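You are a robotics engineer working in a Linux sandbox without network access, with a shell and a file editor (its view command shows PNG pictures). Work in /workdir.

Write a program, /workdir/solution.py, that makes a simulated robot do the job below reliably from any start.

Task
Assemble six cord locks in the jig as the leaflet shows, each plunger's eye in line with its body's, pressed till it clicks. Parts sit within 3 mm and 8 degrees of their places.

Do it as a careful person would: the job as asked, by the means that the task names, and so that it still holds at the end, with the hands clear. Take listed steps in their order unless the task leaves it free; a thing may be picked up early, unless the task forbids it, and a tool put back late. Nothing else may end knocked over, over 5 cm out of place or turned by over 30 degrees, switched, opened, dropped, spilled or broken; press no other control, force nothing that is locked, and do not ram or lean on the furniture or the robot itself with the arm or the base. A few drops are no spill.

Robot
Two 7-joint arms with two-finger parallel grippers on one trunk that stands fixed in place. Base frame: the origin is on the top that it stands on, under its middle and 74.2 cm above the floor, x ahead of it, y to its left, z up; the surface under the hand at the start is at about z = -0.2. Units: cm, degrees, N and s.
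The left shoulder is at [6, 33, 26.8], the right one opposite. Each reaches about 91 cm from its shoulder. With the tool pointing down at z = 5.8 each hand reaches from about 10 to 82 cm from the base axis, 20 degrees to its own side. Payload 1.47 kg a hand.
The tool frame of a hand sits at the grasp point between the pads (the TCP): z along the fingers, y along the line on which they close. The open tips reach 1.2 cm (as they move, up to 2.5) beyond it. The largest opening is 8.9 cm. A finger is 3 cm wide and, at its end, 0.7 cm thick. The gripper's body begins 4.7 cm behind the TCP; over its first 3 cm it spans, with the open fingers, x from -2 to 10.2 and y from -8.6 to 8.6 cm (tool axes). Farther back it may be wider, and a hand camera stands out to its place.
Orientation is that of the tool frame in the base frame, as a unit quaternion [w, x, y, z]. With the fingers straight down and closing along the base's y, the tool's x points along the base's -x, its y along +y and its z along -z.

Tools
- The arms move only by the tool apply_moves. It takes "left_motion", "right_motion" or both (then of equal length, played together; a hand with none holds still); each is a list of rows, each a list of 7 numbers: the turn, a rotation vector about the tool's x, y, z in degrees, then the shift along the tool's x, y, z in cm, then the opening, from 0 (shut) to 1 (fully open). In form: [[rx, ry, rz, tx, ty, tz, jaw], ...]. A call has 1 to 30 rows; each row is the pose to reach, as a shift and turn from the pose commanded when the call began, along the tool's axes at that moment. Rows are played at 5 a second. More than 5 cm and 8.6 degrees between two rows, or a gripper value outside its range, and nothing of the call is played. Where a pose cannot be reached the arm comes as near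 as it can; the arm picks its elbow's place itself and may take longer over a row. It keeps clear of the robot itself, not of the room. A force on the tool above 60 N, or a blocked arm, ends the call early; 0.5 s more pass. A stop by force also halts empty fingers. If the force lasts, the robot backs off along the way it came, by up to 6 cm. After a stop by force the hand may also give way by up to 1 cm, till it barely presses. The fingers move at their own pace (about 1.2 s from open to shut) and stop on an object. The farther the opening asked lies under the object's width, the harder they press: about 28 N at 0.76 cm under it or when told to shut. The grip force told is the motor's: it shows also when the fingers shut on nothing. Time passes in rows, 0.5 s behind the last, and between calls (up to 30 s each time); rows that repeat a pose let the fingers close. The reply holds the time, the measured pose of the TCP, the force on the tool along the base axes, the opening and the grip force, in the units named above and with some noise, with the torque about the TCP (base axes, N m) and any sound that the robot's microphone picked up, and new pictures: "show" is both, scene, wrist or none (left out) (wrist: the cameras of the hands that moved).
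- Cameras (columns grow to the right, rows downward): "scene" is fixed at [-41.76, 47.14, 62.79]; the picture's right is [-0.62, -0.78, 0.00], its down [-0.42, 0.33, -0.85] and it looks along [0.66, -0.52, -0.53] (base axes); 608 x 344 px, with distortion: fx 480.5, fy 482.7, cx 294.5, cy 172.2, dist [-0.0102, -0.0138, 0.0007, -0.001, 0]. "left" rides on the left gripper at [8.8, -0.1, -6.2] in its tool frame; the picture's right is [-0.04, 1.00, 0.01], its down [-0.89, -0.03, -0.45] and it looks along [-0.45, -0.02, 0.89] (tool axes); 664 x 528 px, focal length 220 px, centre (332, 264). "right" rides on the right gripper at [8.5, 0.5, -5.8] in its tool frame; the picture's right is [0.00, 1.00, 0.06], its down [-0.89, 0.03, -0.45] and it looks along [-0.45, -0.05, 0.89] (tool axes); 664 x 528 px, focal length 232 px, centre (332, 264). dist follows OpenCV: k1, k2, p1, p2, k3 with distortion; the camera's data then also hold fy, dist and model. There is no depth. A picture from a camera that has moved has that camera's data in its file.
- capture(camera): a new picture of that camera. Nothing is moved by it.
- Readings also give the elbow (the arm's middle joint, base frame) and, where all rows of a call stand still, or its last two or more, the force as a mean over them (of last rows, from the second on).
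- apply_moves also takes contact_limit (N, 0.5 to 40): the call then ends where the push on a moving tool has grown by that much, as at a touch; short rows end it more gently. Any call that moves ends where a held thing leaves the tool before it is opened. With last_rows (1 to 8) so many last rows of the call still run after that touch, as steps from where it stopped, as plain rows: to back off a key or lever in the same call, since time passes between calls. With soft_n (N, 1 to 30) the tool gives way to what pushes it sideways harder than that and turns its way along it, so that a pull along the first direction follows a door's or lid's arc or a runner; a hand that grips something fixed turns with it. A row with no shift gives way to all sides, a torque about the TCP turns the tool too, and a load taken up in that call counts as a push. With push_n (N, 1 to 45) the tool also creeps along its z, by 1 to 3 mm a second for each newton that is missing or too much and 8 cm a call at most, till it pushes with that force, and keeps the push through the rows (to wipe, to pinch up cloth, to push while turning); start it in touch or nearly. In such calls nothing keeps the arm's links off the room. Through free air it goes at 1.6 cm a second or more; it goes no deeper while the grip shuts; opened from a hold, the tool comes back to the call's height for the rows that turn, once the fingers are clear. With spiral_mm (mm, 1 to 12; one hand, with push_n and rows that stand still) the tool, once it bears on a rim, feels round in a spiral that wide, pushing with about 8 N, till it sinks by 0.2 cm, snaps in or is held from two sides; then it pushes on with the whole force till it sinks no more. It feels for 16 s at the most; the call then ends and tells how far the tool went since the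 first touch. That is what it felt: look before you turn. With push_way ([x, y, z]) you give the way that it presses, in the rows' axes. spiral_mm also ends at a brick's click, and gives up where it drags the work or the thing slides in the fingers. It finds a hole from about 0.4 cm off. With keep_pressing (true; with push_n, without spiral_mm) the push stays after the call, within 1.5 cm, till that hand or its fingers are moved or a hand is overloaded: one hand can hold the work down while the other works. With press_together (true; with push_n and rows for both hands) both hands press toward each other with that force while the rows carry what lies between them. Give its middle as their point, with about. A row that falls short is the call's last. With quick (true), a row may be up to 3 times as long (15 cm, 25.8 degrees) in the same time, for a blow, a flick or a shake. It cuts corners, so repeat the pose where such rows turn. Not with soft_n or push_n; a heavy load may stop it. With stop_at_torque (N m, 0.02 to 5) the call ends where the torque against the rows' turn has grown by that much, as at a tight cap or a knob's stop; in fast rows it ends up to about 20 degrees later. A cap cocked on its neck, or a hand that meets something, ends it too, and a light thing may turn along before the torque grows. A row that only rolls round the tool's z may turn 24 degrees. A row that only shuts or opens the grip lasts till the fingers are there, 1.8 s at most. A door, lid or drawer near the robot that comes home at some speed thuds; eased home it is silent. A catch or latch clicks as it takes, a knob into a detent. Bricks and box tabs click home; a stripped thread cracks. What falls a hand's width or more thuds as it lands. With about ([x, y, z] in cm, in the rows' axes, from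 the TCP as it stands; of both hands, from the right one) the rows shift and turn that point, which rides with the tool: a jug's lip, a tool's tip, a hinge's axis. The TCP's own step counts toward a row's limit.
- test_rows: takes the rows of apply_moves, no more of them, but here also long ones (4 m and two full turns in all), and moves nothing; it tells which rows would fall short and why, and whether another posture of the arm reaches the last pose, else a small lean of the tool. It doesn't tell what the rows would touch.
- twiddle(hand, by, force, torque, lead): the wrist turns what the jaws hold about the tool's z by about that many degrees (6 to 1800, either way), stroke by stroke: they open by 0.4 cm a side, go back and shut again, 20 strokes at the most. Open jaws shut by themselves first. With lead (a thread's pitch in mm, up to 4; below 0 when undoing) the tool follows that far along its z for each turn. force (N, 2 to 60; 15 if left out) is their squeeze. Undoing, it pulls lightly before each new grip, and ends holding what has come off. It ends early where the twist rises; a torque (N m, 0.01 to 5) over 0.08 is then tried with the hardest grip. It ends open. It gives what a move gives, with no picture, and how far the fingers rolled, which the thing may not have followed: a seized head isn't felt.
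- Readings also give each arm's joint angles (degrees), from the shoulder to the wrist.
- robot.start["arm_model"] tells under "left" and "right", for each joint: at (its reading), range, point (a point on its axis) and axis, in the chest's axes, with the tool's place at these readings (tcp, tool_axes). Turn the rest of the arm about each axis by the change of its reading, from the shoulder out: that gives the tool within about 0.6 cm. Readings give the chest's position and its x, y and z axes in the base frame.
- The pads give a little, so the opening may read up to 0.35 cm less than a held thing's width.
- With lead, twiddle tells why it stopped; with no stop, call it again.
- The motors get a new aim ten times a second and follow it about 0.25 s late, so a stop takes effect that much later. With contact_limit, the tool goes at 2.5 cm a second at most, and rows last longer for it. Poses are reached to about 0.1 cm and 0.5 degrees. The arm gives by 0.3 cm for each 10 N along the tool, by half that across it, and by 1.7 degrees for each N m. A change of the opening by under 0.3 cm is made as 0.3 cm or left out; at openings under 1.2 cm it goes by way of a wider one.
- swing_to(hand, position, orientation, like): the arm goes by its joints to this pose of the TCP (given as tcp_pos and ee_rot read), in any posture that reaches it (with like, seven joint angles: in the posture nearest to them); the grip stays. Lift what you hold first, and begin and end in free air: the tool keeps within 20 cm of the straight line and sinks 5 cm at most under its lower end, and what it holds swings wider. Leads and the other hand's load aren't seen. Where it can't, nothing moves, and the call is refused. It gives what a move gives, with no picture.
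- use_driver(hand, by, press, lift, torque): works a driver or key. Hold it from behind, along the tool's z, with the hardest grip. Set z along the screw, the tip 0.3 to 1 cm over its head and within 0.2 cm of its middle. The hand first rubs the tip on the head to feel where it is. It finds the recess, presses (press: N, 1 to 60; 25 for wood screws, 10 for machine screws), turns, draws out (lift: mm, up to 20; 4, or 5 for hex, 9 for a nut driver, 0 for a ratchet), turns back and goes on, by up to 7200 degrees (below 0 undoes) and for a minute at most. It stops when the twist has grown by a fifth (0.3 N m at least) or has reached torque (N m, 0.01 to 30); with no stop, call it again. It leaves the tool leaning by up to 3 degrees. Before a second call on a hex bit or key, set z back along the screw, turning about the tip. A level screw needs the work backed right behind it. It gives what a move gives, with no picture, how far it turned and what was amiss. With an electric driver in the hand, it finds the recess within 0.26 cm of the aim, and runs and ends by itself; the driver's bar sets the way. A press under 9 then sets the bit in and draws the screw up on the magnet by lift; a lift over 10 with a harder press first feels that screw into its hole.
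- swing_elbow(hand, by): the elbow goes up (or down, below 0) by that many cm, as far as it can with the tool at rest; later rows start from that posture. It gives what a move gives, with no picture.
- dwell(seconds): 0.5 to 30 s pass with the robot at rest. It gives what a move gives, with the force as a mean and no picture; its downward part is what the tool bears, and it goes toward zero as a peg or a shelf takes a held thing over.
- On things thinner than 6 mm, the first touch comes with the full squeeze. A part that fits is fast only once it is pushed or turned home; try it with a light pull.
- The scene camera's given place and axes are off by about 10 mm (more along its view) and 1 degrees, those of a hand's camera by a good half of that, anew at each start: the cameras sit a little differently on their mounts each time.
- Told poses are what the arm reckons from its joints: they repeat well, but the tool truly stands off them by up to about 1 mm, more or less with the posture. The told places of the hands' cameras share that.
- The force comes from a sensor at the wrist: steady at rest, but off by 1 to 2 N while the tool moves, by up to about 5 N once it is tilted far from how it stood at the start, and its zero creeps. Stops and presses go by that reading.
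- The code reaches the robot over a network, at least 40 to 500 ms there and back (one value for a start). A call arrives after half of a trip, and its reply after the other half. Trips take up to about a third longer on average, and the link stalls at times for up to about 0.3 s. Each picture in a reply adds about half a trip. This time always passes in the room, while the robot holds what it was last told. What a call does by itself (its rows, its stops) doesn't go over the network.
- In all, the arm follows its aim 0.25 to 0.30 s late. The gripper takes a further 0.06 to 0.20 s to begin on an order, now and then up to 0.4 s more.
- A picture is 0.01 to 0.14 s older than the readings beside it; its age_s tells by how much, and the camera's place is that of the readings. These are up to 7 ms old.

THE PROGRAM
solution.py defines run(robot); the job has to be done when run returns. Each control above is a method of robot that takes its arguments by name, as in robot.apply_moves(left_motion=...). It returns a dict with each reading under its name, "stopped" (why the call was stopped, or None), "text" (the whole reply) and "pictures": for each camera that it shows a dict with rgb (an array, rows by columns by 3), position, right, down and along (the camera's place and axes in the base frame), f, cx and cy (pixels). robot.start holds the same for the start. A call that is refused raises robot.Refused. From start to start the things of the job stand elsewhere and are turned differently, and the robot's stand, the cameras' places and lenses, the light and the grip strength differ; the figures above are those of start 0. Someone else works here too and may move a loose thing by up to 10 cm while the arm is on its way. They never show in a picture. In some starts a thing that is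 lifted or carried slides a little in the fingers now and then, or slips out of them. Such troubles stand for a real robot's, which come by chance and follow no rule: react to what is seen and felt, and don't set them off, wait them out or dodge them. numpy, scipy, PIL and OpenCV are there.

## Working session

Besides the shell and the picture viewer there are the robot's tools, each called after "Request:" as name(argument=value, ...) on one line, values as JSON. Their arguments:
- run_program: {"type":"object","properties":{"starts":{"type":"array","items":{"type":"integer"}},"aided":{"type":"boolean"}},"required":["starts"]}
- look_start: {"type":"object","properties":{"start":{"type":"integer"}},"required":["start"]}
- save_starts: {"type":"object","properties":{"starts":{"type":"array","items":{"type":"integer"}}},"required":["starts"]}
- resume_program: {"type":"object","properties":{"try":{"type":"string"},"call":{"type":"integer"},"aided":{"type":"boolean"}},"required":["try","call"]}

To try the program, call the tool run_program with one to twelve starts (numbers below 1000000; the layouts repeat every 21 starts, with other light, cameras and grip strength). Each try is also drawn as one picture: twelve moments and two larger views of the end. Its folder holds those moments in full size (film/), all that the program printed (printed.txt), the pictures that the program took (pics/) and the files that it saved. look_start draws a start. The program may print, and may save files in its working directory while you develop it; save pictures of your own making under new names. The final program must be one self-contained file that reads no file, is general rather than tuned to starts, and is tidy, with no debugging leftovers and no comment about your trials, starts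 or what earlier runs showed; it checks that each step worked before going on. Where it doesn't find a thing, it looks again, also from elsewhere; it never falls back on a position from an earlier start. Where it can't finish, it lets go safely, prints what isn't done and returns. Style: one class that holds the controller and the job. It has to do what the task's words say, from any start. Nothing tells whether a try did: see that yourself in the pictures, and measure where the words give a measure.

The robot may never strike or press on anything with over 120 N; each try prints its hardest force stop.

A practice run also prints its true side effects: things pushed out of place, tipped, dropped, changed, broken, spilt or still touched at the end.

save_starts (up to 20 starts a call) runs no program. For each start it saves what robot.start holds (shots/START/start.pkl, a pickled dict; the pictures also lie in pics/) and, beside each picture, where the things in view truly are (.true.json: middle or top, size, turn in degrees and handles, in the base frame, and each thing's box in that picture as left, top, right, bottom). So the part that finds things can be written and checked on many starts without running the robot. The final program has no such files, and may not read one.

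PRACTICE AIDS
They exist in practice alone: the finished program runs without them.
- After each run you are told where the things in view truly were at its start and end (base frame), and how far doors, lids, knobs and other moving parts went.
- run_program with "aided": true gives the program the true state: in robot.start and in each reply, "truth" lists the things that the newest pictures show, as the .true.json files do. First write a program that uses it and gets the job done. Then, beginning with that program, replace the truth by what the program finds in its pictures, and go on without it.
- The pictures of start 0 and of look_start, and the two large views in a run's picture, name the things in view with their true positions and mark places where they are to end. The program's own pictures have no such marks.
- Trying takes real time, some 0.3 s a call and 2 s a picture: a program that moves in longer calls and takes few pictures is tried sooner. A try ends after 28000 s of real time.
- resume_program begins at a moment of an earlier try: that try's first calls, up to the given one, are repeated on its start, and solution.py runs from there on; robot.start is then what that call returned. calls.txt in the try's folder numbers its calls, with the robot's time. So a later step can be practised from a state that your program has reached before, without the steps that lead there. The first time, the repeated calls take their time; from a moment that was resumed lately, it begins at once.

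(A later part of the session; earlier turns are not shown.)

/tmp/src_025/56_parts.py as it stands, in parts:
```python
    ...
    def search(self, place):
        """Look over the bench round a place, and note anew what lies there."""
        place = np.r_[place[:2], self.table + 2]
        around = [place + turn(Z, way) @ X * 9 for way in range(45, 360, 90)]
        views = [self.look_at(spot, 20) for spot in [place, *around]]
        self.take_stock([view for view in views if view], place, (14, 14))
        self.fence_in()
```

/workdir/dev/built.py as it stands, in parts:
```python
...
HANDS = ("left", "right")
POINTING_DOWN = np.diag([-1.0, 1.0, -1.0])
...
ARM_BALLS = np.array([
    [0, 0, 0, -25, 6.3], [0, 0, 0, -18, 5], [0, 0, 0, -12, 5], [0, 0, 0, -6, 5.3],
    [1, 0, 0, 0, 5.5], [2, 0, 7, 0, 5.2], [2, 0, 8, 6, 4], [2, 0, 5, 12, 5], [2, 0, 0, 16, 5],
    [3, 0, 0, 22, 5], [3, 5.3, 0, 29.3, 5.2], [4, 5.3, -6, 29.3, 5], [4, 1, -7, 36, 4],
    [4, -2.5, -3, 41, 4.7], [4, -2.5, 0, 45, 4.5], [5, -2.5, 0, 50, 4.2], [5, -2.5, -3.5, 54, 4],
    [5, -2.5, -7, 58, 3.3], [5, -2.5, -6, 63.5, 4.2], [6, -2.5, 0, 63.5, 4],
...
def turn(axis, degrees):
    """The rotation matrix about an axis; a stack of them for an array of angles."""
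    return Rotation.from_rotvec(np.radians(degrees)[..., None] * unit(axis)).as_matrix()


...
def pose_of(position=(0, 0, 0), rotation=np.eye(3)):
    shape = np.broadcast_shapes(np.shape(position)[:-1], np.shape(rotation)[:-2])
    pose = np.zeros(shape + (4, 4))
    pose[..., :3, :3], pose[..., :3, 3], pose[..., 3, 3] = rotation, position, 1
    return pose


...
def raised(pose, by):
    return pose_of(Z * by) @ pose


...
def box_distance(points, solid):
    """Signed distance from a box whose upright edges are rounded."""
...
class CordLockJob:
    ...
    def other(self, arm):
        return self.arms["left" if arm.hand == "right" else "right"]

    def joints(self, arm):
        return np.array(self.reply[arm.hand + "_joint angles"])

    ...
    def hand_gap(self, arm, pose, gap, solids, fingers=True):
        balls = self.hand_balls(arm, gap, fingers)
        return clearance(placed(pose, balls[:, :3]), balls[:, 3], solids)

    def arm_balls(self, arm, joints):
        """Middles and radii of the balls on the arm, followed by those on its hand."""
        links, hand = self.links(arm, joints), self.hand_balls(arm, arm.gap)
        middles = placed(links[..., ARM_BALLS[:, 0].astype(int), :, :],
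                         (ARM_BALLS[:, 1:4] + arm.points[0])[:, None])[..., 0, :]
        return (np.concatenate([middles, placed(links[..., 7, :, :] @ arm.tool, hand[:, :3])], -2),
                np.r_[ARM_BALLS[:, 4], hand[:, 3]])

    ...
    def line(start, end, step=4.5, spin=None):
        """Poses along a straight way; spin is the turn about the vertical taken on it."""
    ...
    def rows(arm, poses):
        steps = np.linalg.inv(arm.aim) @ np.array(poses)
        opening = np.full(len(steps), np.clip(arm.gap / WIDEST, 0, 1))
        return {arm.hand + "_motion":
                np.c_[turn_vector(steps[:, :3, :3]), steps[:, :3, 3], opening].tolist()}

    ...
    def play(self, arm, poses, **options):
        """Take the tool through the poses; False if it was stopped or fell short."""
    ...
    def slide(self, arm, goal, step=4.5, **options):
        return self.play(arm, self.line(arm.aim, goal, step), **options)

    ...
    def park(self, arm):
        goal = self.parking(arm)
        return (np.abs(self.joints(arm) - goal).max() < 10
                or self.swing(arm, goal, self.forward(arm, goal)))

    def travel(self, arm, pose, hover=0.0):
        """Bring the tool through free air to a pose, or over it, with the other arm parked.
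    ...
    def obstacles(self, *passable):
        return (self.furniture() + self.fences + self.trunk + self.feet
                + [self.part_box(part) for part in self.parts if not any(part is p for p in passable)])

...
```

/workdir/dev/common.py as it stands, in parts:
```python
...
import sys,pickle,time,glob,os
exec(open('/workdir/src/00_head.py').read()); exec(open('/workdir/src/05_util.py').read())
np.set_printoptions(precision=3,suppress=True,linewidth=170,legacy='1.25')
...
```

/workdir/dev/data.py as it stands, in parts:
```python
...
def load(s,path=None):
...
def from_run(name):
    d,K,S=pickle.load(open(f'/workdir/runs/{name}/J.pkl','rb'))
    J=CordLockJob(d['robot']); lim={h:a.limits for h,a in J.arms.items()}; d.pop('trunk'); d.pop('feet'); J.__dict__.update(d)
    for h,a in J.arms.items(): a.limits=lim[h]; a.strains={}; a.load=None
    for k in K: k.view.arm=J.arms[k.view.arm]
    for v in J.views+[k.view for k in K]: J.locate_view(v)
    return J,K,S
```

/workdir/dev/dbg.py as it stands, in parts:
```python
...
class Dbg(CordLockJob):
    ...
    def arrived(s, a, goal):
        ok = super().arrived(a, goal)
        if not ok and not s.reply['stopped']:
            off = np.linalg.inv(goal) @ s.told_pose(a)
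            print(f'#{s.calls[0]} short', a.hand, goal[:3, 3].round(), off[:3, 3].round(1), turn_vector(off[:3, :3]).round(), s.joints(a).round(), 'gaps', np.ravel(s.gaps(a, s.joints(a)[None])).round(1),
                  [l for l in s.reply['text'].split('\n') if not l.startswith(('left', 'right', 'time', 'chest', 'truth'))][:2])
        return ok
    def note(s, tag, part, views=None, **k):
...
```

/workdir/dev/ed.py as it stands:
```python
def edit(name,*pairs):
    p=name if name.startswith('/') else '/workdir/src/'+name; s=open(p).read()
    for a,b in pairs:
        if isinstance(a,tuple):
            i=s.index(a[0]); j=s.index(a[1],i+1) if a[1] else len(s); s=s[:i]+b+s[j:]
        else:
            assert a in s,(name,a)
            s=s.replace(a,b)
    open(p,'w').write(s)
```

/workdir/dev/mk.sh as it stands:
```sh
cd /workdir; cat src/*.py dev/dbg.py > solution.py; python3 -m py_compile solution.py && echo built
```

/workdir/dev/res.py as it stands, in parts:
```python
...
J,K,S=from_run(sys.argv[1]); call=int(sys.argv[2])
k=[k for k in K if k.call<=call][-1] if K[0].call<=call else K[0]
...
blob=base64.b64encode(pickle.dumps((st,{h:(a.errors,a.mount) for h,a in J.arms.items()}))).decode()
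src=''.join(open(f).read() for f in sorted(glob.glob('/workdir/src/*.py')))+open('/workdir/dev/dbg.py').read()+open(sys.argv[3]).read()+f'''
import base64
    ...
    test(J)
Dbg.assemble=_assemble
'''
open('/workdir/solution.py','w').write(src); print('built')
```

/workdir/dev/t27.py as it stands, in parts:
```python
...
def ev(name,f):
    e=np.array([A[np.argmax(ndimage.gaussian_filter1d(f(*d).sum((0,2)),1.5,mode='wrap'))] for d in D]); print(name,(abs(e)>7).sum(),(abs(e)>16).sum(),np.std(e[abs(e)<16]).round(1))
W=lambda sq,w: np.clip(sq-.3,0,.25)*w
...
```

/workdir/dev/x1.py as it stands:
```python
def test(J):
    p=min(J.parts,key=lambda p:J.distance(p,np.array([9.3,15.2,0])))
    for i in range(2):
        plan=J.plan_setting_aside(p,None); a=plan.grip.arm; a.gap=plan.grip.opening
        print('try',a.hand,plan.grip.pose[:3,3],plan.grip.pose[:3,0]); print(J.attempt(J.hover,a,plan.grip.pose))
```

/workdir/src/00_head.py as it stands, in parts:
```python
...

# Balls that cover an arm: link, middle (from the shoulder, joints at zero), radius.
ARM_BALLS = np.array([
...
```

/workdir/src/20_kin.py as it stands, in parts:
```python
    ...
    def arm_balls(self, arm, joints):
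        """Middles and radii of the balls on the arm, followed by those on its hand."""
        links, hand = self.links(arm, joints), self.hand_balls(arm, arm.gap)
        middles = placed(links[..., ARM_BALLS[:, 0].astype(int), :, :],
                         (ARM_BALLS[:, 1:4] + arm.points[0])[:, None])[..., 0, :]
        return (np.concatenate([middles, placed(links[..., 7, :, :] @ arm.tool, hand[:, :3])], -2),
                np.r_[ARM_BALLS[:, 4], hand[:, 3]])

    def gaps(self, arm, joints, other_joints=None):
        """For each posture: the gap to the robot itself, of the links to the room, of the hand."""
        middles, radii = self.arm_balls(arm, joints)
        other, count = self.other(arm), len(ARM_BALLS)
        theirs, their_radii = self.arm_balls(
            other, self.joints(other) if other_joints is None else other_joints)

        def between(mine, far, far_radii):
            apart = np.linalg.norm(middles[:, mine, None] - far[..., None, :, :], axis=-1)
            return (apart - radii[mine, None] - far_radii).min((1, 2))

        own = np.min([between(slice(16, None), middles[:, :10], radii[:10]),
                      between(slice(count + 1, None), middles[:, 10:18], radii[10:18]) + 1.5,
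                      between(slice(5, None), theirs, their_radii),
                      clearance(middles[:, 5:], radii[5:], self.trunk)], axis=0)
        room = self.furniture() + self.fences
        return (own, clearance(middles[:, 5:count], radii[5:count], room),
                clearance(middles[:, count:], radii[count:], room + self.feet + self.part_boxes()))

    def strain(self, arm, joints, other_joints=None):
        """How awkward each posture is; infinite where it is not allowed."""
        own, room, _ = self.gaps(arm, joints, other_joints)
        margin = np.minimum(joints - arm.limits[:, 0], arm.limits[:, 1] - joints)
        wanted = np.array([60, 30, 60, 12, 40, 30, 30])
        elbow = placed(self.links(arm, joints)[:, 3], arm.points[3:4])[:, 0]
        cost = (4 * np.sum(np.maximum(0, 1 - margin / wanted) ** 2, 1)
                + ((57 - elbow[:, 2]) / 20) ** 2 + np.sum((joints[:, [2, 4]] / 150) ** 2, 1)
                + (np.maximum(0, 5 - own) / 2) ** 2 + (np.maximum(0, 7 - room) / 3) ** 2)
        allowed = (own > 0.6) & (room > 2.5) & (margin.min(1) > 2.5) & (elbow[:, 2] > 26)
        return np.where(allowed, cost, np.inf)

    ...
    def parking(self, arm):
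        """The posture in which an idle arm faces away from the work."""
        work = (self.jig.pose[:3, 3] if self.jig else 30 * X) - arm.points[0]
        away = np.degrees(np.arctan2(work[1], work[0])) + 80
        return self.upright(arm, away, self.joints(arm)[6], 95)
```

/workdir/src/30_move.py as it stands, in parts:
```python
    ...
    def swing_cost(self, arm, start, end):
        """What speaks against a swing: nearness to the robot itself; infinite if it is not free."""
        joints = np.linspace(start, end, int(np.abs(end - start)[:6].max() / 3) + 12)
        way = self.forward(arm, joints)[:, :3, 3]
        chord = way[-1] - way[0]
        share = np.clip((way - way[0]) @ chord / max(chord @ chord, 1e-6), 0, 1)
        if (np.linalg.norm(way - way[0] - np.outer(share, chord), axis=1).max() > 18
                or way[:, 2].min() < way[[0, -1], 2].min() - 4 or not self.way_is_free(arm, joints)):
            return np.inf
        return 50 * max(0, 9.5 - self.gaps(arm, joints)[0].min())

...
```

Request:
resume_program(try="027_start16", call=612, aided=true)

```text
start 16: the program crashed; ended at 1474 s after 0 calls; force stops 0; side effects: none; picture: runs/028_start16/film.png
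truly, at the start (base frame, cm): cord lock body middle [31.7, -25.8, 1.0], turned 175.0 degrees; cord lock body middle [1.4, -20.6, 1.0], turned 70.0 degrees; small spring middle [21.5, -36.0, 0.3], turned -35.0 degrees; cord lock body middle [1.0, -7.9, 1.0], turned -145.0 degrees; cord lock body middle [23.8, -24.7, 1.0], turned -59.0 degrees; small spring middle [38.1, -0.6, 0.3], turned -68.0 degrees; cord lock body middle [35.8, -25.4, 1.0], turned -68.0 degrees; loose plunger middle [27.4, 20.4, 0.3], turned 108.0 degrees; loose plunger middle [41.3, 25.8, 0.3], turned -50.0 degrees; loose plunger middle [24.7, 26.6, 0.3], turned 122.0 degrees; loose plunger middle [28.7, 6.4, 0.4], turned 25.0 degrees; loose plunger middle [45.8, 12.3, 0.3], turned 88.0 degrees; loose plunger middle [9.3, 15.3, 0.3], turned 171.0 degrees; leaflet middle [53.0, -11.3, 12.1], turned -101.0 degrees; spring rack middle [31.7, -11.7, 0.4], turned -95.0 degrees; plunger rack middle [33.9, 13.2, 0.4], turned -95.0 degrees
truly, at the end (base frame, cm): cord lock body middle [23.1, 0.5, 1.6], turned 86.0 degrees; cord lock body middle [22.8, -3.2, 1.6], turned 85.0 degrees; cord lock body middle [23.8, 8.0, 1.6], turned -95.0 degrees; small spring middle [23.1, 0.6, 1.2], turned -164.0 degrees; cord lock body middle [23.5, 4.2, 1.6], turned -96.0 degrees; cord lock body middle [24.5, 15.5, 1.6], turned -95.0 degrees; small spring middle [23.8, 8.0, 1.2], turned -137.0 degrees; cord lock body middle [24.1, 11.7, 1.6], turned -96.0 degrees; loose plunger middle [27.4, 20.4, 0.3], turned 108.0 degrees; loose plunger middle [41.3, 25.8, 0.3], turned -50.0 degrees; loose plunger middle [24.7, 26.6, 0.3], turned 122.0 degrees; loose plunger middle [28.7, 6.4, 0.4], turned 25.0 degrees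; loose plunger middle [24.5, 15.5, 2.8], turned 80.0 degrees; loose plunger middle [9.3, 15.3, 0.3], turned 171.0 degrees; plunger rack middle [33.9, 13.2, 0.4], turned -95.0 degrees; sample case base middle [25.0, 44.7, 0.3], turned -89.0 degrees
Traceback (most recent call last):
  File "solution.py", line 1921, in run
    J = Dbg(robot); J.calls = calls; t0 = time.process_time()
  File "solution.py", line 245, in __init__
    self.arms = {hand: self.describe_arm(hand) for hand in HANDS}
                       ~~~~~~~~~~~~~~~~~^^^^^^
  File "solution.py", line 285, in describe_arm
    arm.mount = np.linalg.inv(arm.aim) @ self.told_camera(start["pictures"][hand])
                                                          ~~~~~~~~~~~~~~~~~^^^^^^
KeyError: 'left'
```

```bash
cd /workdir && python3 - <<'E'
exec(open('dev/ed.py').read())
edit('/workdir/dev/res.py',("Dbg.assemble=_assemble\n","""Dbg.assemble=_assemble
_run=run
def run(robot):
    robot.start['pictures']={{h:robot.capture(camera=h)['pictures'][h] for h in HANDS}}
    _run(robot)
"""))
E
python3 dev/res.py 027_start16 612 dev/x1.py
```

```text
built
```

Request:
resume_program(try="027_start16", call=612, aided=true)

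```text
start 16: the program ran to its end; ended at 1500 s after 18 calls; force stops 0; side effects: none; picture: runs/029_start16/film.png
truly, at the start (base frame, cm): cord lock body middle [31.7, -25.8, 1.0], turned 175.0 degrees; cord lock body middle [1.4, -20.6, 1.0], turned 70.0 degrees; small spring middle [21.5, -36.0, 0.3], turned -35.0 degrees; cord lock body middle [1.0, -7.9, 1.0], turned -145.0 degrees; cord lock body middle [23.8, -24.7, 1.0], turned -59.0 degrees; small spring middle [38.1, -0.6, 0.3], turned -68.0 degrees; cord lock body middle [35.8, -25.4, 1.0], turned -68.0 degrees; loose plunger middle [27.4, 20.4, 0.3], turned 108.0 degrees; loose plunger middle [41.3, 25.8, 0.3], turned -50.0 degrees; loose plunger middle [24.7, 26.6, 0.3], turned 122.0 degrees; loose plunger middle [28.7, 6.4, 0.4], turned 25.0 degrees; loose plunger middle [45.8, 12.3, 0.3], turned 88.0 degrees; loose plunger middle [9.3, 15.3, 0.3], turned 171.0 degrees; leaflet middle [53.0, -11.3, 12.1], turned -101.0 degrees; spring rack middle [31.7, -11.7, 0.4], turned -95.0 degrees; plunger rack middle [33.9, 13.2, 0.4], turned -95.0 degrees
truly, at the end (base frame, cm): cord lock body middle [23.1, 0.5, 1.6], turned 86.0 degrees; cord lock body middle [22.8, -3.2, 1.6], turned 85.0 degrees; cord lock body middle [23.8, 8.0, 1.6], turned -95.0 degrees; cord lock body middle [23.5, 4.2, 1.6], turned -96.0 degrees; cord lock body middle [24.5, 15.5, 1.6], turned -95.0 degrees; cord lock body middle [24.1, 11.7, 1.6], turned -96.0 degrees; loose plunger middle [27.4, 20.4, 0.3], turned 108.0 degrees; loose plunger middle [41.3, 25.8, 0.3], turned -50.0 degrees; loose plunger middle [24.7, 26.6, 0.3], turned 122.0 degrees; loose plunger middle [28.7, 6.4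, 0.4], turned 25.0 degrees; loose plunger middle [24.5, 15.5, 2.8], turned 80.0 degrees; loose plunger middle [9.3, 15.3, 0.3], turned 171.0 degrees; plunger rack middle [33.9, 13.2, 0.4], turned -95.0 degrees; sample case base middle [25.0, 44.7, 0.3], turned -89.0 degrees; sample case cover middle [39.1, 44.9, 1.2], turned -86.0 degrees; spring rack middle [31.7, -11.7, 0.4], turned -95.0 degrees
cpu 7 clicked 0 refused 0 / 0 mishaps 2
```

```bash
cd /workdir && cut -c1-420 runs/029_start16/log.txt | head -20
```

```text
try right [ 9.27 15.24  2.4 ] [ 0.99 -0.16  0.  ]
#1 short right [ 9. 15.  9.] [ 6.6 -5.4 -0.7] [ -0.   0. 141.] [  93.   23.  -16.  111.    8.   47. -137.] gaps [ 5.4 11.4  5.4] []
#2 short right [23.  4. 18.] [-2.3 16.3  9. ] [-0. -0. -0.] [  93.   23.  -16.  111.    8.   47. -137.] gaps [ 5.4 11.4  5.4] []
#3 short right [ 9. 15.  9.] [ 6.6 -5.4 -0.2] [ -0.   0. 141.] [  93.   23.  -16.  111.    8.   47. -137.] gaps [ 5.4 11.4  5.4] []
#4 short right [23.  4. 18.] [-2.3 16.3  9. ] [-0. -0. -0.] [  93.   23.  -16.  111.    8.   47. -137.] gaps [ 5.4 11.4  5.4] []
#5 short right [ 9. 15.  9.] [ 6.6 -5.4 -0.2] [ -0.   0. 141.] [  93.   23.  -16.  111.    8.   47. -137.] gaps [ 5.4 11.4  5.4] []
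#6 short right [23.  4. 18.] [-2.3 16.3  9. ] [-0. -0. -0.] [  93.   23.  -16.  111.    8.   47. -137.] gaps [ 5.4 11.4  5.4] []
#7 short right [ 9. 15.  9.] [ 6.6 -5.4 -0.2] [ -0.   0. 141.] [  93.   23.  -16.  111.    8.   47. -137.] gaps [ 5.4 11.4  5.4] []
#8 short right [23.  4. 18.] [-2.3 16.3  9. ] [-0. -0. -0.] [  93.   23.  -16.  111.    8.   47. -137.] gaps [ 5.4 11.4  5.4] []
Mishap: the arm found no free way
#8 at hover
False
try right [ 9.27 15.24  2.4 ] [-0.99  0.16  0.  ]
#9 short right [ 9. 15.  6.] [-6.6  5.4 -3.4] [  0.   0. -39.] [  93.   23.  -16.  111.    8.   47. -137.] gaps [ 5.4 11.4  5.4] []
#10 short right [23.  4. 18.] [-2.3 16.3  9. ] [-0.  0.  0.] [  93.   23.  -16.  111.    8.   47. -137.] gaps [ 5.4 11.4  5.4] []
#11 short right [ 9. 15.  6.] [-6.6  5.4 -3.4] [  0.   0. -39.] [  93.   23.  -16.  111.    8.   47. -137.] gaps [ 5.4 11.4  5.4] []
#12 short right [23.  4. 18.] [-2.3 16.3  9. ] [-0.  0.  0.] [  93.   23.  -16.  111.    8.   47. -137.] gaps [ 5.4 11.4  5.4] []
#13 short right [ 9. 15.  6.] [-6.6  5.4 -3.4] [  0.   0. -39.] [  93.   23.  -16.  111.    8.   47. -137.] gaps [ 5.4 11.4  5.4] []
#14 short right [23.  4. 18.] [-2.3 16.3  9. ] [-0.  0.  0.] [  93.   23.  -16.  111.    8.   47. -137.] gaps [ 5.4 11.4  5.4] []
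#15 short right [ 9. 15.  6.] [-6.6  5.4 -3.4] [  0.   0. -39.] [  93.   23.  -16.  111.    8.   47. -137.] gaps [ 5.4 11.4  5.4] []
```

```bash
cd /workdir && cat > dev/x1.py <<'E'
def test(J):
    a=J.arms['right']; print(a.aim[:3],J.joints(J.other(a)))
    for d in ((0,0,3),(3,0,0),(0,-3,0),(0,3,0),(-3,0,0),(0,0,-3)):
        r=J.robot.test_rows(**J.rows(a,J.line(a.aim,pose_of(d)@a.aim,1))); print(d,r['text'][:400])
    J.slide(a,pose_of([3,-3,3])@a.aim); print(J.reply['text'][:500]); print([k for k in J.reply if not k.startswith(('left','right'))])
E
python3 dev/res.py 027_start16 612 dev/x1.py
```

```text
built
```

Request:
resume_program(try="027_start16", call=612)

```text
start 16: the program ran to its end; ended at 1479 s after 9 calls; force stops 0; side effects: none; picture: runs/030_start16/film.png
truly, at the start (base frame, cm): cord lock body middle [31.7, -25.8, 1.0], turned 175.0 degrees; cord lock body middle [1.4, -20.6, 1.0], turned 70.0 degrees; small spring middle [21.5, -36.0, 0.3], turned -35.0 degrees; cord lock body middle [1.0, -7.9, 1.0], turned -145.0 degrees; cord lock body middle [23.8, -24.7, 1.0], turned -59.0 degrees; small spring middle [38.1, -0.6, 0.3], turned -68.0 degrees; cord lock body middle [35.8, -25.4, 1.0], turned -68.0 degrees; loose plunger middle [27.4, 20.4, 0.3], turned 108.0 degrees; loose plunger middle [41.3, 25.8, 0.3], turned -50.0 degrees; loose plunger middle [24.7, 26.6, 0.3], turned 122.0 degrees; loose plunger middle [28.7, 6.4, 0.4], turned 25.0 degrees; loose plunger middle [45.8, 12.3, 0.3], turned 88.0 degrees; loose plunger middle [9.3, 15.3, 0.3], turned 171.0 degrees; leaflet middle [53.0, -11.3, 12.1], turned -101.0 degrees; spring rack middle [31.7, -11.7, 0.4], turned -95.0 degrees; plunger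 rack middle [33.9, 13.2, 0.4], turned -95.0 degrees
truly, at the end (base frame, cm): cord lock body middle [23.1, 0.5, 1.6], turned 86.0 degrees; cord lock body middle [22.8, -3.2, 1.6], turned 85.0 degrees; cord lock body middle [23.8, 8.0, 1.6], turned -95.0 degrees; cord lock body middle [23.5, 4.2, 1.6], turned -96.0 degrees; small spring middle [24.2, 11.7, 1.2], turned -101.0 degrees; cord lock body middle [24.5, 15.5, 1.6], turned -95.0 degrees; cord lock body middle [24.1, 11.7, 1.6], turned -96.0 degrees; loose plunger middle [27.4, 20.4, 0.3], turned 108.0 degrees; loose plunger middle [41.3, 25.8, 0.3], turned -50.0 degrees; loose plunger middle [24.7, 26.6, 0.3], turned 122.0 degrees; loose plunger middle [28.7, 6.4, 0.4], turned 25.0 degrees; loose plunger middle [24.5, 15.5, 2.8], turned 80.0 degrees; loose plunger middle [9.3, 15.3, 0.3], turned 171.0 degrees; plunger rack middle [33.9, 13.2, 0.4], turned -95.0 degrees; sample case base middle [25.0, 44.7, 0.3], turned -89.0 degrees; spring rack middle [31.7, -11.7, 0.4], turned -95.0 degrees
cpu 0 clicked 0 refused 0 / 0 mishaps 0
```

```bash
cd /workdir && cut -c1-420 runs/030_start16/log.txt | head -40
```

```text
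[[-0.87 -0.5  -0.   16.6 ]
 [-0.5   0.87 -0.   19.54]
 [ 0.   -0.   -1.    8.14]] [-22.8 -40.   -0.2  95.   -0.1 125.  -36.5]
(0, 0, 3) right hand would fall short: row 2, 3, 4 (row 2: the arm would meet the other arm; short by 0.4 cm and 0.0 degrees; no clear posture reaches the last pose from here; it does with the tool turned by [-8.0, 13.0, 0.0] degrees about the base axes)
(3, 0, 0) every row is in reach
(0, -3, 0) every row is in reach
(0, 3, 0) right hand would fall short: row 1, 2, 3, 4 (row 1: the arm would meet the other arm; short by 0.7 cm and 0.0 degrees; no clear posture reaches the last pose from here; it does with the tool turned by [-8.0, 13.0, 0.0] degrees about the base axes)
(-3, 0, 0) right hand would fall short: row 1, 2, 3, 4 (row 1: the arm would meet the other arm; short by 0.7 cm and 0.0 degrees; no clear posture reaches the last pose from here; it does with the tool turned by [4.0, 14.0, 0.0] degrees about the base axes)
(0, 0, -3) every row is in reach
time_s: 1478.6
left_tcp_pos: [21.03, 39.48, 53.98]
left_ee_rot: [0.0, 0.993, -0.118, 0.001]
left_ft_force: [0.1, -0.3, 1.0]
left_wrist_torque: [0.07, 0.03, -0.01]
left_finger_gap: 2.24
left_grasp_force: 0.1
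left_joint angles: [-22.8, -40.0, -0.2, 95.0, -0.1, 125.0, -36.5]
left_elbow: [-7.69, 27.31, 52.59]
right_tcp_pos: [19.63, 16.47, 11.13]
right_ee_rot: [-0.001, -0.258, 0.966, 0.0]
right_ft_force: [0.3, 0.6, -0.2]
right_wrist_torque: [-0.1, 0.08, 0.0]
right_finger_gap: 0.0
right_grasp_force: 2
['stopped', 'text', 'time_s', 'chest position', 'chest axes', 'pictures']
```

```bash
cd /workdir && cat > dev/x1.py <<'E'
import re
def test(J):
    rng=np.random.default_rng(0); out=[]
    a=J.arms['right']; J.slide(a,pose_of([8,-8,3])@a.aim)
    for h,s in (('right',-1),('left',1)):
        a=J.arms[h]; a.gap=2.5; J.park(J.other(a))
        for i in range(70):
            yaw=rng.uniform(0,360); R=turn(Z,yaw)@turn(Y,rng.choice([0,0,20,-20,40]))@POINTING_DOWN
            z=rng.uniform(7,16)
            goal=np.array([(6,33,z),(6,-33,z),(0,0,z),(0,0,z)][i%4])+rng.normal(0,4,3)*[1,1,0]
            home=pose_of([22,goal[1]*.3+rng.uniform(-8,8),z+3],R)
            if J.hand_gap(a,home,a.gap,J.obstacles())<3 or J.hand_gap(a,raised(home,-3),a.gap,J.obstacles())<1.5 or not J.travel(a,home): continue
            poses=J.line(a.aim,pose_of(goal,R),1.5)
            r=J.robot.test_rows(**J.rows(a,poses[:30]))['text']
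            if 'short' not in r: continue
            n=int(re.search(r'row (\d+)',r)[1]); why=re.search(r'\(row \d+: ([^;]*)',r)[1]
            J.play(a,poses[:n]); q=J.joints(a)
            out.append((h,q,J.joints(J.other(a)),why,J.reply['stopped'],a.aim[:3,3]))
            J.slide(a,home)
    pickle.dump(out,open('lim.pkl','wb'))
E
python3 dev/res.py 027_start16 612 dev/x1.py
```

```text
built
```

Request:
resume_program(try="027_start16", call=612)

```text
start 16: the program ran to its end; ended at 2579 s after 462 calls; force stops 0; side effects: none; picture: runs/031_start16/film.png
truly, at the start (base frame, cm): cord lock body middle [31.7, -25.8, 1.0], turned 175.0 degrees; cord lock body middle [1.4, -20.6, 1.0], turned 70.0 degrees; small spring middle [21.5, -36.0, 0.3], turned -35.0 degrees; cord lock body middle [1.0, -7.9, 1.0], turned -145.0 degrees; cord lock body middle [23.8, -24.7, 1.0], turned -59.0 degrees; small spring middle [38.1, -0.6, 0.3], turned -68.0 degrees; cord lock body middle [35.8, -25.4, 1.0], turned -68.0 degrees; loose plunger middle [27.4, 20.4, 0.3], turned 108.0 degrees; loose plunger middle [41.3, 25.8, 0.3], turned -50.0 degrees; loose plunger middle [24.7, 26.6, 0.3], turned 122.0 degrees; loose plunger middle [28.7, 6.4, 0.4], turned 25.0 degrees; loose plunger middle [45.8, 12.3, 0.3], turned 88.0 degrees; loose plunger middle [9.3, 15.3, 0.3], turned 171.0 degrees; leaflet middle [53.0, -11.3, 12.1], turned -101.0 degrees; spring rack middle [31.7, -11.7, 0.4], turned -95.0 degrees; plunger rack middle [33.9, 13.2, 0.4], turned -95.0 degrees
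truly, at the end (base frame, cm): cord lock body middle [23.1, 0.5, 1.6], turned 86.0 degrees; cord lock body middle [22.8, -3.2, 1.6], turned 85.0 degrees; cord lock body middle [23.8, 8.0, 1.6], turned -95.0 degrees; cord lock body middle [23.5, 4.2, 1.6], turned -96.0 degrees; cord lock body middle [24.5, 15.5, 1.6], turned -95.0 degrees; cord lock body middle [24.1, 11.7, 1.6], turned -96.0 degrees; loose plunger middle [27.4, 20.4, 0.3], turned 108.0 degrees; loose plunger middle [41.3, 25.8, 0.3], turned -50.0 degrees; loose plunger middle [24.7, 26.6, 0.3], turned 122.0 degrees; loose plunger middle [28.7, 6.4, 0.4], turned 25.0 degrees; loose plunger middle [24.5, 15.5, 2.8], turned 80.0 degrees; loose plunger middle [9.3, 15.3, 0.3], turned 171.0 degrees; spring rack middle [31.7, -11.7, 0.4], turned -95.0 degrees; plunger rack middle [33.9, 13.2, 0.4], turned -95.0 degrees; leaflet middle [53.0, -11.3, 12.1], turned -101.0 degrees
cpu 26 clicked 0 refused 0 / 36 mishaps 0
```

```bash
cd /workdir && cat > dev/t41.py <<'E'
exec(open('/workdir/dev/data.py').read())
np.set_printoptions(precision=0, suppress=True, linewidth=200)
J,K,S=from_run('027_start16'); rows=[]
for h,q,o,why,st,p in pickle.load(open('runs/031_start16/lim.pkl','rb')):
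    a=J.arms[h]; a.gap=2.5; m,r=J.arm_balls(a,q); t,tr=J.arm_balls(J.other(a),o); n=len(ARM_BALLS)
    def bt(i0,far,fr,j0=0):
        d=np.linalg.norm(m[i0:,None]-far,axis=-1)-r[i0:,None]-fr; i,j=np.unravel_index(d.argmin(),d.shape); return d.min(),i+i0,j+j0
    d=np.array([box_distance(m[5:],b)-r[5:] for b in J.trunk]); j,i=np.unravel_index(d.argmin(),d.shape)
    g={'own':bt(16,m[:10],r[:10]),'wr':bt(n+1,m[10:18],r[10:18],10),'oth':bt(5,t,tr),'tr':(d.min(),i+5,j)}
    k='oth' if 'other' in why else min(('own','tr'),key=lambda k:g[k][0])
    rows.append((why[-22:],k,f'{h[0]}{g[k][0]:.1f}({g[k][1]},{g[k][2]})'+('!' if st else '')+(f" wr{g['wr'][0]:.1f}" if g['wr'][0]<2 else '')))
for key in sorted({r[:2] for r in rows}): print(key,' '.join(r[2] for r in rows if r[:2]==key))
E
python3 dev/t41.py
```

```text
(" meet the robot's body", 'own') r1.7(31,4) r4.1(19,4) r0.6(33,3) r-0.1(33,4) r1.9(31,4) r0.9(33,3) r0.7(31,4) r0.1(33,4) r1.1(31,5) r2.2(34,2) r1.5(43,3) l-2.3(16,6) l-0.7(33,5) l5.0(19,4) l0.4(33,4) l0.6(33,4) l-1.3(31,5) l-1.3(24,5)
(" meet the robot's body", 'tr') r-0.8(43,2) r-0.2(20,2) r-1.2(33,2) r-1.9(47,1) r-1.6(37,1) r-1.7(47,1) r-0.9(34,2) r-0.8(43,2) r-2.1(49,1) r-0.8(43,2) r-0.6(35,2) r-1.8(49,0) r-2.4(33,2) r-1.0(43,2) r-1.9(33,2) r-1.9(49,1) r0.3(20,2) r-1.8(47,1) r-2.4(45,1) r-0.4(20,2) r-1.2(40,1) r-0.7(43,2) r-1.0(26,2) r-1.9(38,1) r-1.6(49,1) l-2.0(40,1) l-1.0(34,2) l-4.2(18,2) l-1.7(33,2) l-1.7(40,1) l-2.1(38,1) l-1.0(37,2) l-2.0(18,2) l-0.4(30,2) l-4.1(18,2) l-1.7(45,1) l-1.3(49,2) l-1.5(37,1) l-1.2(33,2) l4.7(17,2) l-1.4(18,2) l-0.3(43,2) l-2.2(49,1) l-2.3(18,2)
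('(1 is at the shoulder)', 'own') r1.6(24,4) r3.6(34,2) r2.6(43,2) r3.9(19,4) r2.9(43,2) r3.5(31,4) l-3.6(16,6) l-1.3(16,6) l-3.4(16,6)
('(1 is at the shoulder)', 'tr') r2.8(43,2)
('uld meet the other arm', 'oth') r4.5(43,2) r7.4(34,3) r3.2(33,3) r4.5(33,3) r7.1(31,3) r8.2(43,2) r6.2(34,2) r6.9(34,3) r6.4(33,3) r7.0(34,3) r7.6(21,4) r4.6(34,2) r5.4(33,3) r6.7(34,3) r9.1(20,4) r7.3(23,4) r9.6(20,4) r7.4(43,3) r7.7(43,3) l0.7(31,3) l0.4(33,3) l-0.1(31,3) l1.5(21,4) l0.1(33,4) l1.5(24,3) l0.6(30,3) l1.1(24,4) l1.1(33,4) l0.2(33,4)
```

```bash
cd /workdir && python3 - <<'E'
exec(open('dev/ed.py').read())
edit('20_kin.py',("(ARM_BALLS[:, 1:4] + arm.points[0])[:, None])[..., 0, :]","(ARM_BALLS[:, 1:4] * [1, arm.axes[0, 2], 1] + arm.points[0])[:, None])[..., 0, :]"))
E
python3 dev/t41.py; python3 -c "
exec(open('/workdir/dev/data.py').read())
J,K,S=from_run('027_start16')
for a in J.arms.values(): print(a.hand,a.axes.astype(int).tolist(),a.tool.round(2)[:3].tolist())"
```

```text
(" meet the robot's body", 'own') r1.7(31,4) r4.1(19,4) r0.6(33,3) r-0.1(33,4) r1.9(31,4) r0.9(33,3) r0.7(31,4) r0.1(33,4) r1.1(31,5) r2.2(34,2) r1.5(43,3) l1.4(25,3) l1.5(33,3) l0.9(17,4) l0.4(33,4) l0.6(33,4) l1.4(23,4) l1.8(24,4)
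(" meet the robot's body", 'tr') r-0.8(43,2) r-0.2(20,2) r-1.2(33,2) r-1.9(47,1) r-1.6(37,1) r-1.7(47,1) r-0.9(34,2) r-0.8(43,2) r-2.1(49,1) r-0.8(43,2) r-0.6(35,2) r-1.8(49,0) r-2.4(33,2) r-1.0(43,2) r-1.9(33,2) r-1.9(49,1) r0.3(20,2) r-1.8(47,1) r-2.4(45,1) r-0.4(20,2) r-1.2(40,1) r-0.7(43,2) r-1.0(26,2) r-1.9(38,1) r-1.6(49,1) l-2.0(40,1) l-1.0(34,2) l-1.0(26,2) l-1.7(33,2) l-1.7(40,1) l-2.1(38,1) l-1.0(37,2) l-0.5(23,2) l-0.4(30,2) l-0.9(26,2) l-1.7(45,1) l-1.3(49,2) l-1.5(37,1) l-1.2(33,2) l9.2(15,2) l-0.8(43,2) l-0.3(43,2) l-2.2(49,1) l-1.0(49,1)
('(1 is at the shoulder)', 'own') r1.6(24,4) r3.6(34,2) r2.6(43,2) r3.9(19,4) r2.9(43,2) r3.5(31,4) l2.1(43,2) l1.4(43,2) l3.7(23,4)
('(1 is at the shoulder)', 'tr') r2.8(43,2)
('uld meet the other arm', 'oth') r1.1(24,5) r1.0(33,5) r1.7(33,5) r0.2(33,5) r1.4(22,5) r1.7(24,5) r1.2(23,5) r1.5(25,5) r0.9(24,5) r1.8(25,5) r1.5(22,5) r1.7(23,5) r1.8(33,5) r0.7(23,5) r1.4(20,6) r0.9(23,5) r1.5(20,6) r1.9(24,5) r1.1(24,5) l0.7(31,3) l0.4(33,3) l-0.1(31,3) l1.5(21,4) l0.1(33,4) l1.5(24,3) l0.6(30,3) l1.1(24,4) l1.1(33,4) l0.2(33,4)
left [[0, 0, -1], [0, 1, 0], [0, 0, -1], [0, 1, 0], [0, 0, -1], [0, 1, 0], [0, 0, -1]] [[-1.0, 0.0, -0.0, -4.13], [-0.0, -1.0, 0.0, 32.99], [-0.0, 0.0, 1.0, 115.04]]
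right [[0, 0, 1], [0, 1, 0], [0, 0, 1], [0, 1, 0], [0, 0, 1], [0, 1, 0], [0, 0, 1]] [[-1.0, 0.0, -0.0, -4.14], [-0.0, -1.0, -0.0, -33.01], [-0.0, -0.0, 1.0, 115.04]]
```

```bash
cd /workdir && python3 - <<'E'
exec(open('dev/ed.py').read())
edit('20_kin.py',("middles[:, :10], radii[:10]),","middles[:, :10], radii[:10]) - 1.8,"),
("theirs, their_radii),\n","theirs, their_radii) - 1.8,\n"),
("np.arctan2(work[1], work[0])) + 80","np.arctan2(work[1], work[0])) + 80 * arm.axes[0, 2]"),
("np.maximum(0, 5 - own)","np.maximum(0, 4 - own)"))
edit('00_head.py',("# Balls that cover an arm: link, middle (from the shoulder, joints at zero), radius.","# Balls that cover the right arm, of which the left one is the mirror image: link, middle (from the\n# shoulder, joints at zero), radius."))
E
cat > dev/t40.py <<'E'
exec(open('/workdir/dev/data.py').read())
np.set_printoptions(precision=1, suppress=True, linewidth=200)
R=[]
for run in sys.argv[1:]:
    J,K,S=from_run(run)
    for s in S:
        a=J.arms[s.hand]; a.gap=s.gap; q=np.linspace(s.start,s.k['like'],40)
        if q[:,5].min()<2: continue
        g=J.gaps(a,q,s.other)[0]; R.append((g.min(),bool(s.why)))
        if s.why and g.min()>2: print(run[4:],s.call,s.hand[0],s.start.round(),np.round(s.k['like']),'gap %.1f@%d'%(g.min(),g.argmin()))
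R=np.array(R); print(len(R),'refused',np.sort(R[R[:,1]==1,0])); print('ok',np.sort(R[R[:,1]==0,0])[:30])
E
python3 dev/t40.py $(cd runs; ls -d 027_* 025_*) 2>&1 | tail -30
```

```text
start9 832 l [ 44. -38.  24. 137. -69.   6. -75.] [ 11. -22.  -5. 147.  -2.  55. 141.] gap 10.6@0
start9 892 l [-12. -40.  46. 166. -40.  35. 106.] [ 85. -35.  55. 171. -14.  65. 134.] gap 2.2@26
start9 893 l [ 91. -50.  46. 167. -12.  79. 120.] [ 85. -35.  55. 171. -14.  65. 134.] gap 2.6@39
start9 895 l [ 81. -46.  50. 163. -20.  78. 121.] [ 85. -35.  55. 171. -14.  65. 134.] gap 2.6@39
start12 220 l [ 11.   6.  47. 136.  -7.  40.  63.] [-16. -40.   0.  95.   0. 125.  82.] gap 9.0@39
1679 refused [-8.4 -7.5 -7.2 -7.  -7.  -6.9 -6.9 -6.7 -6.6 -6.5 -6.5 -6.3 -6.2 -6.2 -6.1 -6.1 -5.8 -5.8 -5.8 -5.6 -5.6 -5.6 -5.5 -5.4 -5.4 -5.4 -5.3 -5.2 -5.2 -5.2 -5.2 -5.1 -5.1 -5.1 -5.1 -5.1 -5.1 -5.1 -5.1
 -5.1 -5.  -5.  -5.  -5.  -4.9 -4.9 -4.9 -4.9 -4.9 -4.9 -4.9 -4.9 -4.9 -4.8 -4.8 -4.8 -4.8 -4.8 -4.8 -4.8 -4.8 -4.7 -4.7 -4.7 -4.7 -4.7 -4.7 -4.7 -4.6 -4.6 -4.6 -4.6 -4.6 -4.6 -4.6 -4.5 -4.5 -4.5
 -4.5 -4.5 -4.4 -4.4 -4.4 -4.4 -4.4 -4.4 -4.4 -4.4 -4.4 -4.4 -4.4 -4.4 -4.4 -4.3 -4.3 -4.3 -4.3 -4.3 -4.3 -4.2 -4.2 -4.2 -4.2 -4.2 -4.2 -4.2 -4.2 -4.2 -4.2 -4.2 -4.2 -4.2 -4.2 -4.1 -4.1 -4.1 -4.1
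 -4.1 -4.1 -4.1 -4.1 -4.1 -4.1 -4.1 -4.1 -4.1 -4.  -4.  -4.  -4.  -4.  -4.  -4.  -3.9 -3.9 -3.9 -3.9 -3.9 -3.9 -3.9 -3.9 -3.9 -3.9 -3.9 -3.9 -3.9 -3.8 -3.8 -3.8 -3.8 -3.8 -3.8 -3.8 -3.8 -3.7 -3.7
 -3.7 -3.7 -3.7 -3.7 -3.7 -3.7 -3.7 -3.7 -3.7 -3.7 -3.7 -3.7 -3.7 -3.6 -3.6 -3.6 -3.6 -3.6 -3.6 -3.6 -3.6 -3.6 -3.6 -3.6 -3.6 -3.5 -3.5 -3.5 -3.5 -3.5 -3.5 -3.5 -3.5 -3.5 -3.5 -3.5 -3.5 -3.5 -3.5
 -3.5 -3.5 -3.4 -3.4 -3.4 -3.4 -3.4 -3.4 -3.4 -3.4 -3.4 -3.4 -3.4 -3.4 -3.4 -3.4 -3.4 -3.4 -3.4 -3.4 -3.3 -3.3 -3.3 -3.3 -3.3 -3.3 -3.3 -3.3 -3.3 -3.3 -3.3 -3.3 -3.3 -3.3 -3.3 -3.3 -3.3 -3.3 -3.3
 -3.3 -3.3 -3.3 -3.3 -3.3 -3.3 -3.2 -3.2 -3.2 -3.2 -3.2 -3.2 -3.2 -3.2 -3.2 -3.2 -3.2 -3.2 -3.1 -3.1 -3.1 -3.1 -3.1 -3.  -3.  -3.  -3.  -3.  -3.  -3.  -3.  -2.9 -2.9 -2.9 -2.9 -2.9 -2.9 -2.9 -2.9
 -2.9 -2.9 -2.9 -2.9 -2.9 -2.9 -2.9 -2.9 -2.9 -2.9 -2.9 -2.9 -2.9 -2.9 -2.9 -2.9 -2.9 -2.9 -2.9 -2.9 -2.9 -2.9 -2.9 -2.8 -2.8 -2.8 -2.8 -2.8 -2.8 -2.8 -2.8 -2.7 -2.7 -2.7 -2.7 -2.7 -2.7 -2.7 -2.7
 -2.7 -2.7 -2.6 -2.6 -2.6 -2.6 -2.6 -2.6 -2.6 -2.6 -2.6 -2.6 -2.6 -2.6 -2.6 -2.6 -2.6 -2.5 -2.5 -2.5 -2.5 -2.5 -2.5 -2.5 -2.5 -2.5 -2.4 -2.4 -2.4 -2.4 -2.4 -2.4 -2.4 -2.4 -2.4 -2.4 -2.4 -2.4 -2.4
 -2.4 -2.4 -2.4 -2.4 -2.4 -2.4 -2.4 -2.3 -2.3 -2.3 -2.3 -2.3 -2.3 -2.3 -2.3 -2.3 -2.3 -2.2 -2.2 -2.2 -2.2 -2.2 -2.2 -2.2 -2.2 -2.2 -2.2 -2.2 -2.2 -2.2 -2.2 -2.2 -2.2 -2.2 -2.1 -2.1 -2.1 -2.1 -2.1
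 -2.1 -2.1 -2.1 -2.1 -2.1 -2.1 -2.1 -2.1 -2.1 -2.1 -2.1 -2.1 -2.1 -2.1 -2.1 -2.1 -2.1 -2.1 -2.1 -2.1 -2.1 -2.1 -2.1 -2.1 -2.1 -2.1 -2.1 -2.1 -2.1 -2.  -2.  -2.  -2.  -1.9 -1.9 -1.9 -1.9 -1.9 -1.9
 -1.9 -1.9 -1.9 -1.9 -1.8 -1.8 -1.8 -1.8 -1.8 -1.8 -1.7 -1.7 -1.7 -1.7 -1.7 -1.7 -1.7 -1.7 -1.7 -1.7 -1.7 -1.7 -1.7 -1.7 -1.7 -1.7 -1.6 -1.6 -1.6 -1.6 -1.6 -1.6 -1.6 -1.6 -1.6 -1.6 -1.6 -1.6 -1.6
 -1.6 -1.6 -1.6 -1.5 -1.5 -1.5 -1.5 -1.5 -1.5 -1.5 -1.5 -1.4 -1.4 -1.4 -1.4 -1.4 -1.4 -1.4 -1.4 -1.4 -1.4 -1.3 -1.3 -1.3 -1.3 -1.3 -1.3 -1.3 -1.3 -1.2 -1.2 -1.2 -1.2 -1.2 -1.2 -1.2 -1.1 -1.1 -1.1
 -1.1 -1.1 -1.1 -1.1 -1.1 -1.1 -1.1 -1.1 -1.1 -1.  -1.  -1.  -1.  -1.  -1.  -1.  -1.  -1.  -1.  -0.9 -0.9 -0.9 -0.9 -0.9 -0.9 -0.9 -0.9 -0.9 -0.9 -0.9 -0.9 -0.9 -0.9 -0.9 -0.9 -0.9 -0.8 -0.8 -0.8
 -0.8 -0.8 -0.8 -0.8 -0.7 -0.7 -0.7 -0.7 -0.6 -0.6 -0.6 -0.6 -0.6 -0.6 -0.5 -0.5 -0.5 -0.5 -0.5 -0.5 -0.5 -0.5 -0.5 -0.4 -0.4 -0.4 -0.4 -0.4 -0.3 -0.3 -0.3 -0.3 -0.3 -0.3 -0.3 -0.3 -0.3 -0.3 -0.3
 -0.3 -0.3 -0.3 -0.3 -0.3 -0.3 -0.3 -0.3 -0.2 -0.2 -0.2 -0.2 -0.2 -0.2 -0.2 -0.2 -0.2 -0.2 -0.2 -0.1 -0.1 -0.1 -0.  -0.  -0.  -0.  -0.  -0.  -0.  -0.   0.   0.1  0.1  0.1  0.1  0.2  0.2  0.2  0.4
  0.5  0.6  0.8  0.8  0.8  0.8  0.8  0.8  0.9  0.9  1.2  1.5  1.5  1.5  1.6  1.6  1.6  1.6  2.2  2.6  2.6  9.  10.6]
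ok [-4.7 -3.5 -3.3 -3.1 -3.1 -3.1 -3.1 -3.1 -3.  -3.  -2.8 -2.7 -2.4 -2.4 -2.3 -2.2 -2.1 -2.  -1.7 -1.6 -1.6 -1.6 -1.6 -1.6 -1.4 -1.3 -1.3 -1.3 -1.2 -1.1]
```

```bash
cd /workdir && python3 - <<'E'
exec(open('dev/ed.py').read())
edit('30_move.py',("50 * max(0, 9.5 - self.gaps","80 * max(0, 4 - self.gaps"))
edit('/workdir/dev/dbg.py',(""".round(1),
                  [l for l in s.reply['text'].split('\\n') if not l.startswith(('left', 'right', 'time', 'chest', 'truth'))][:2])""",".round(1))"))
E
sh dev/mk.sh
```

```text
built
```

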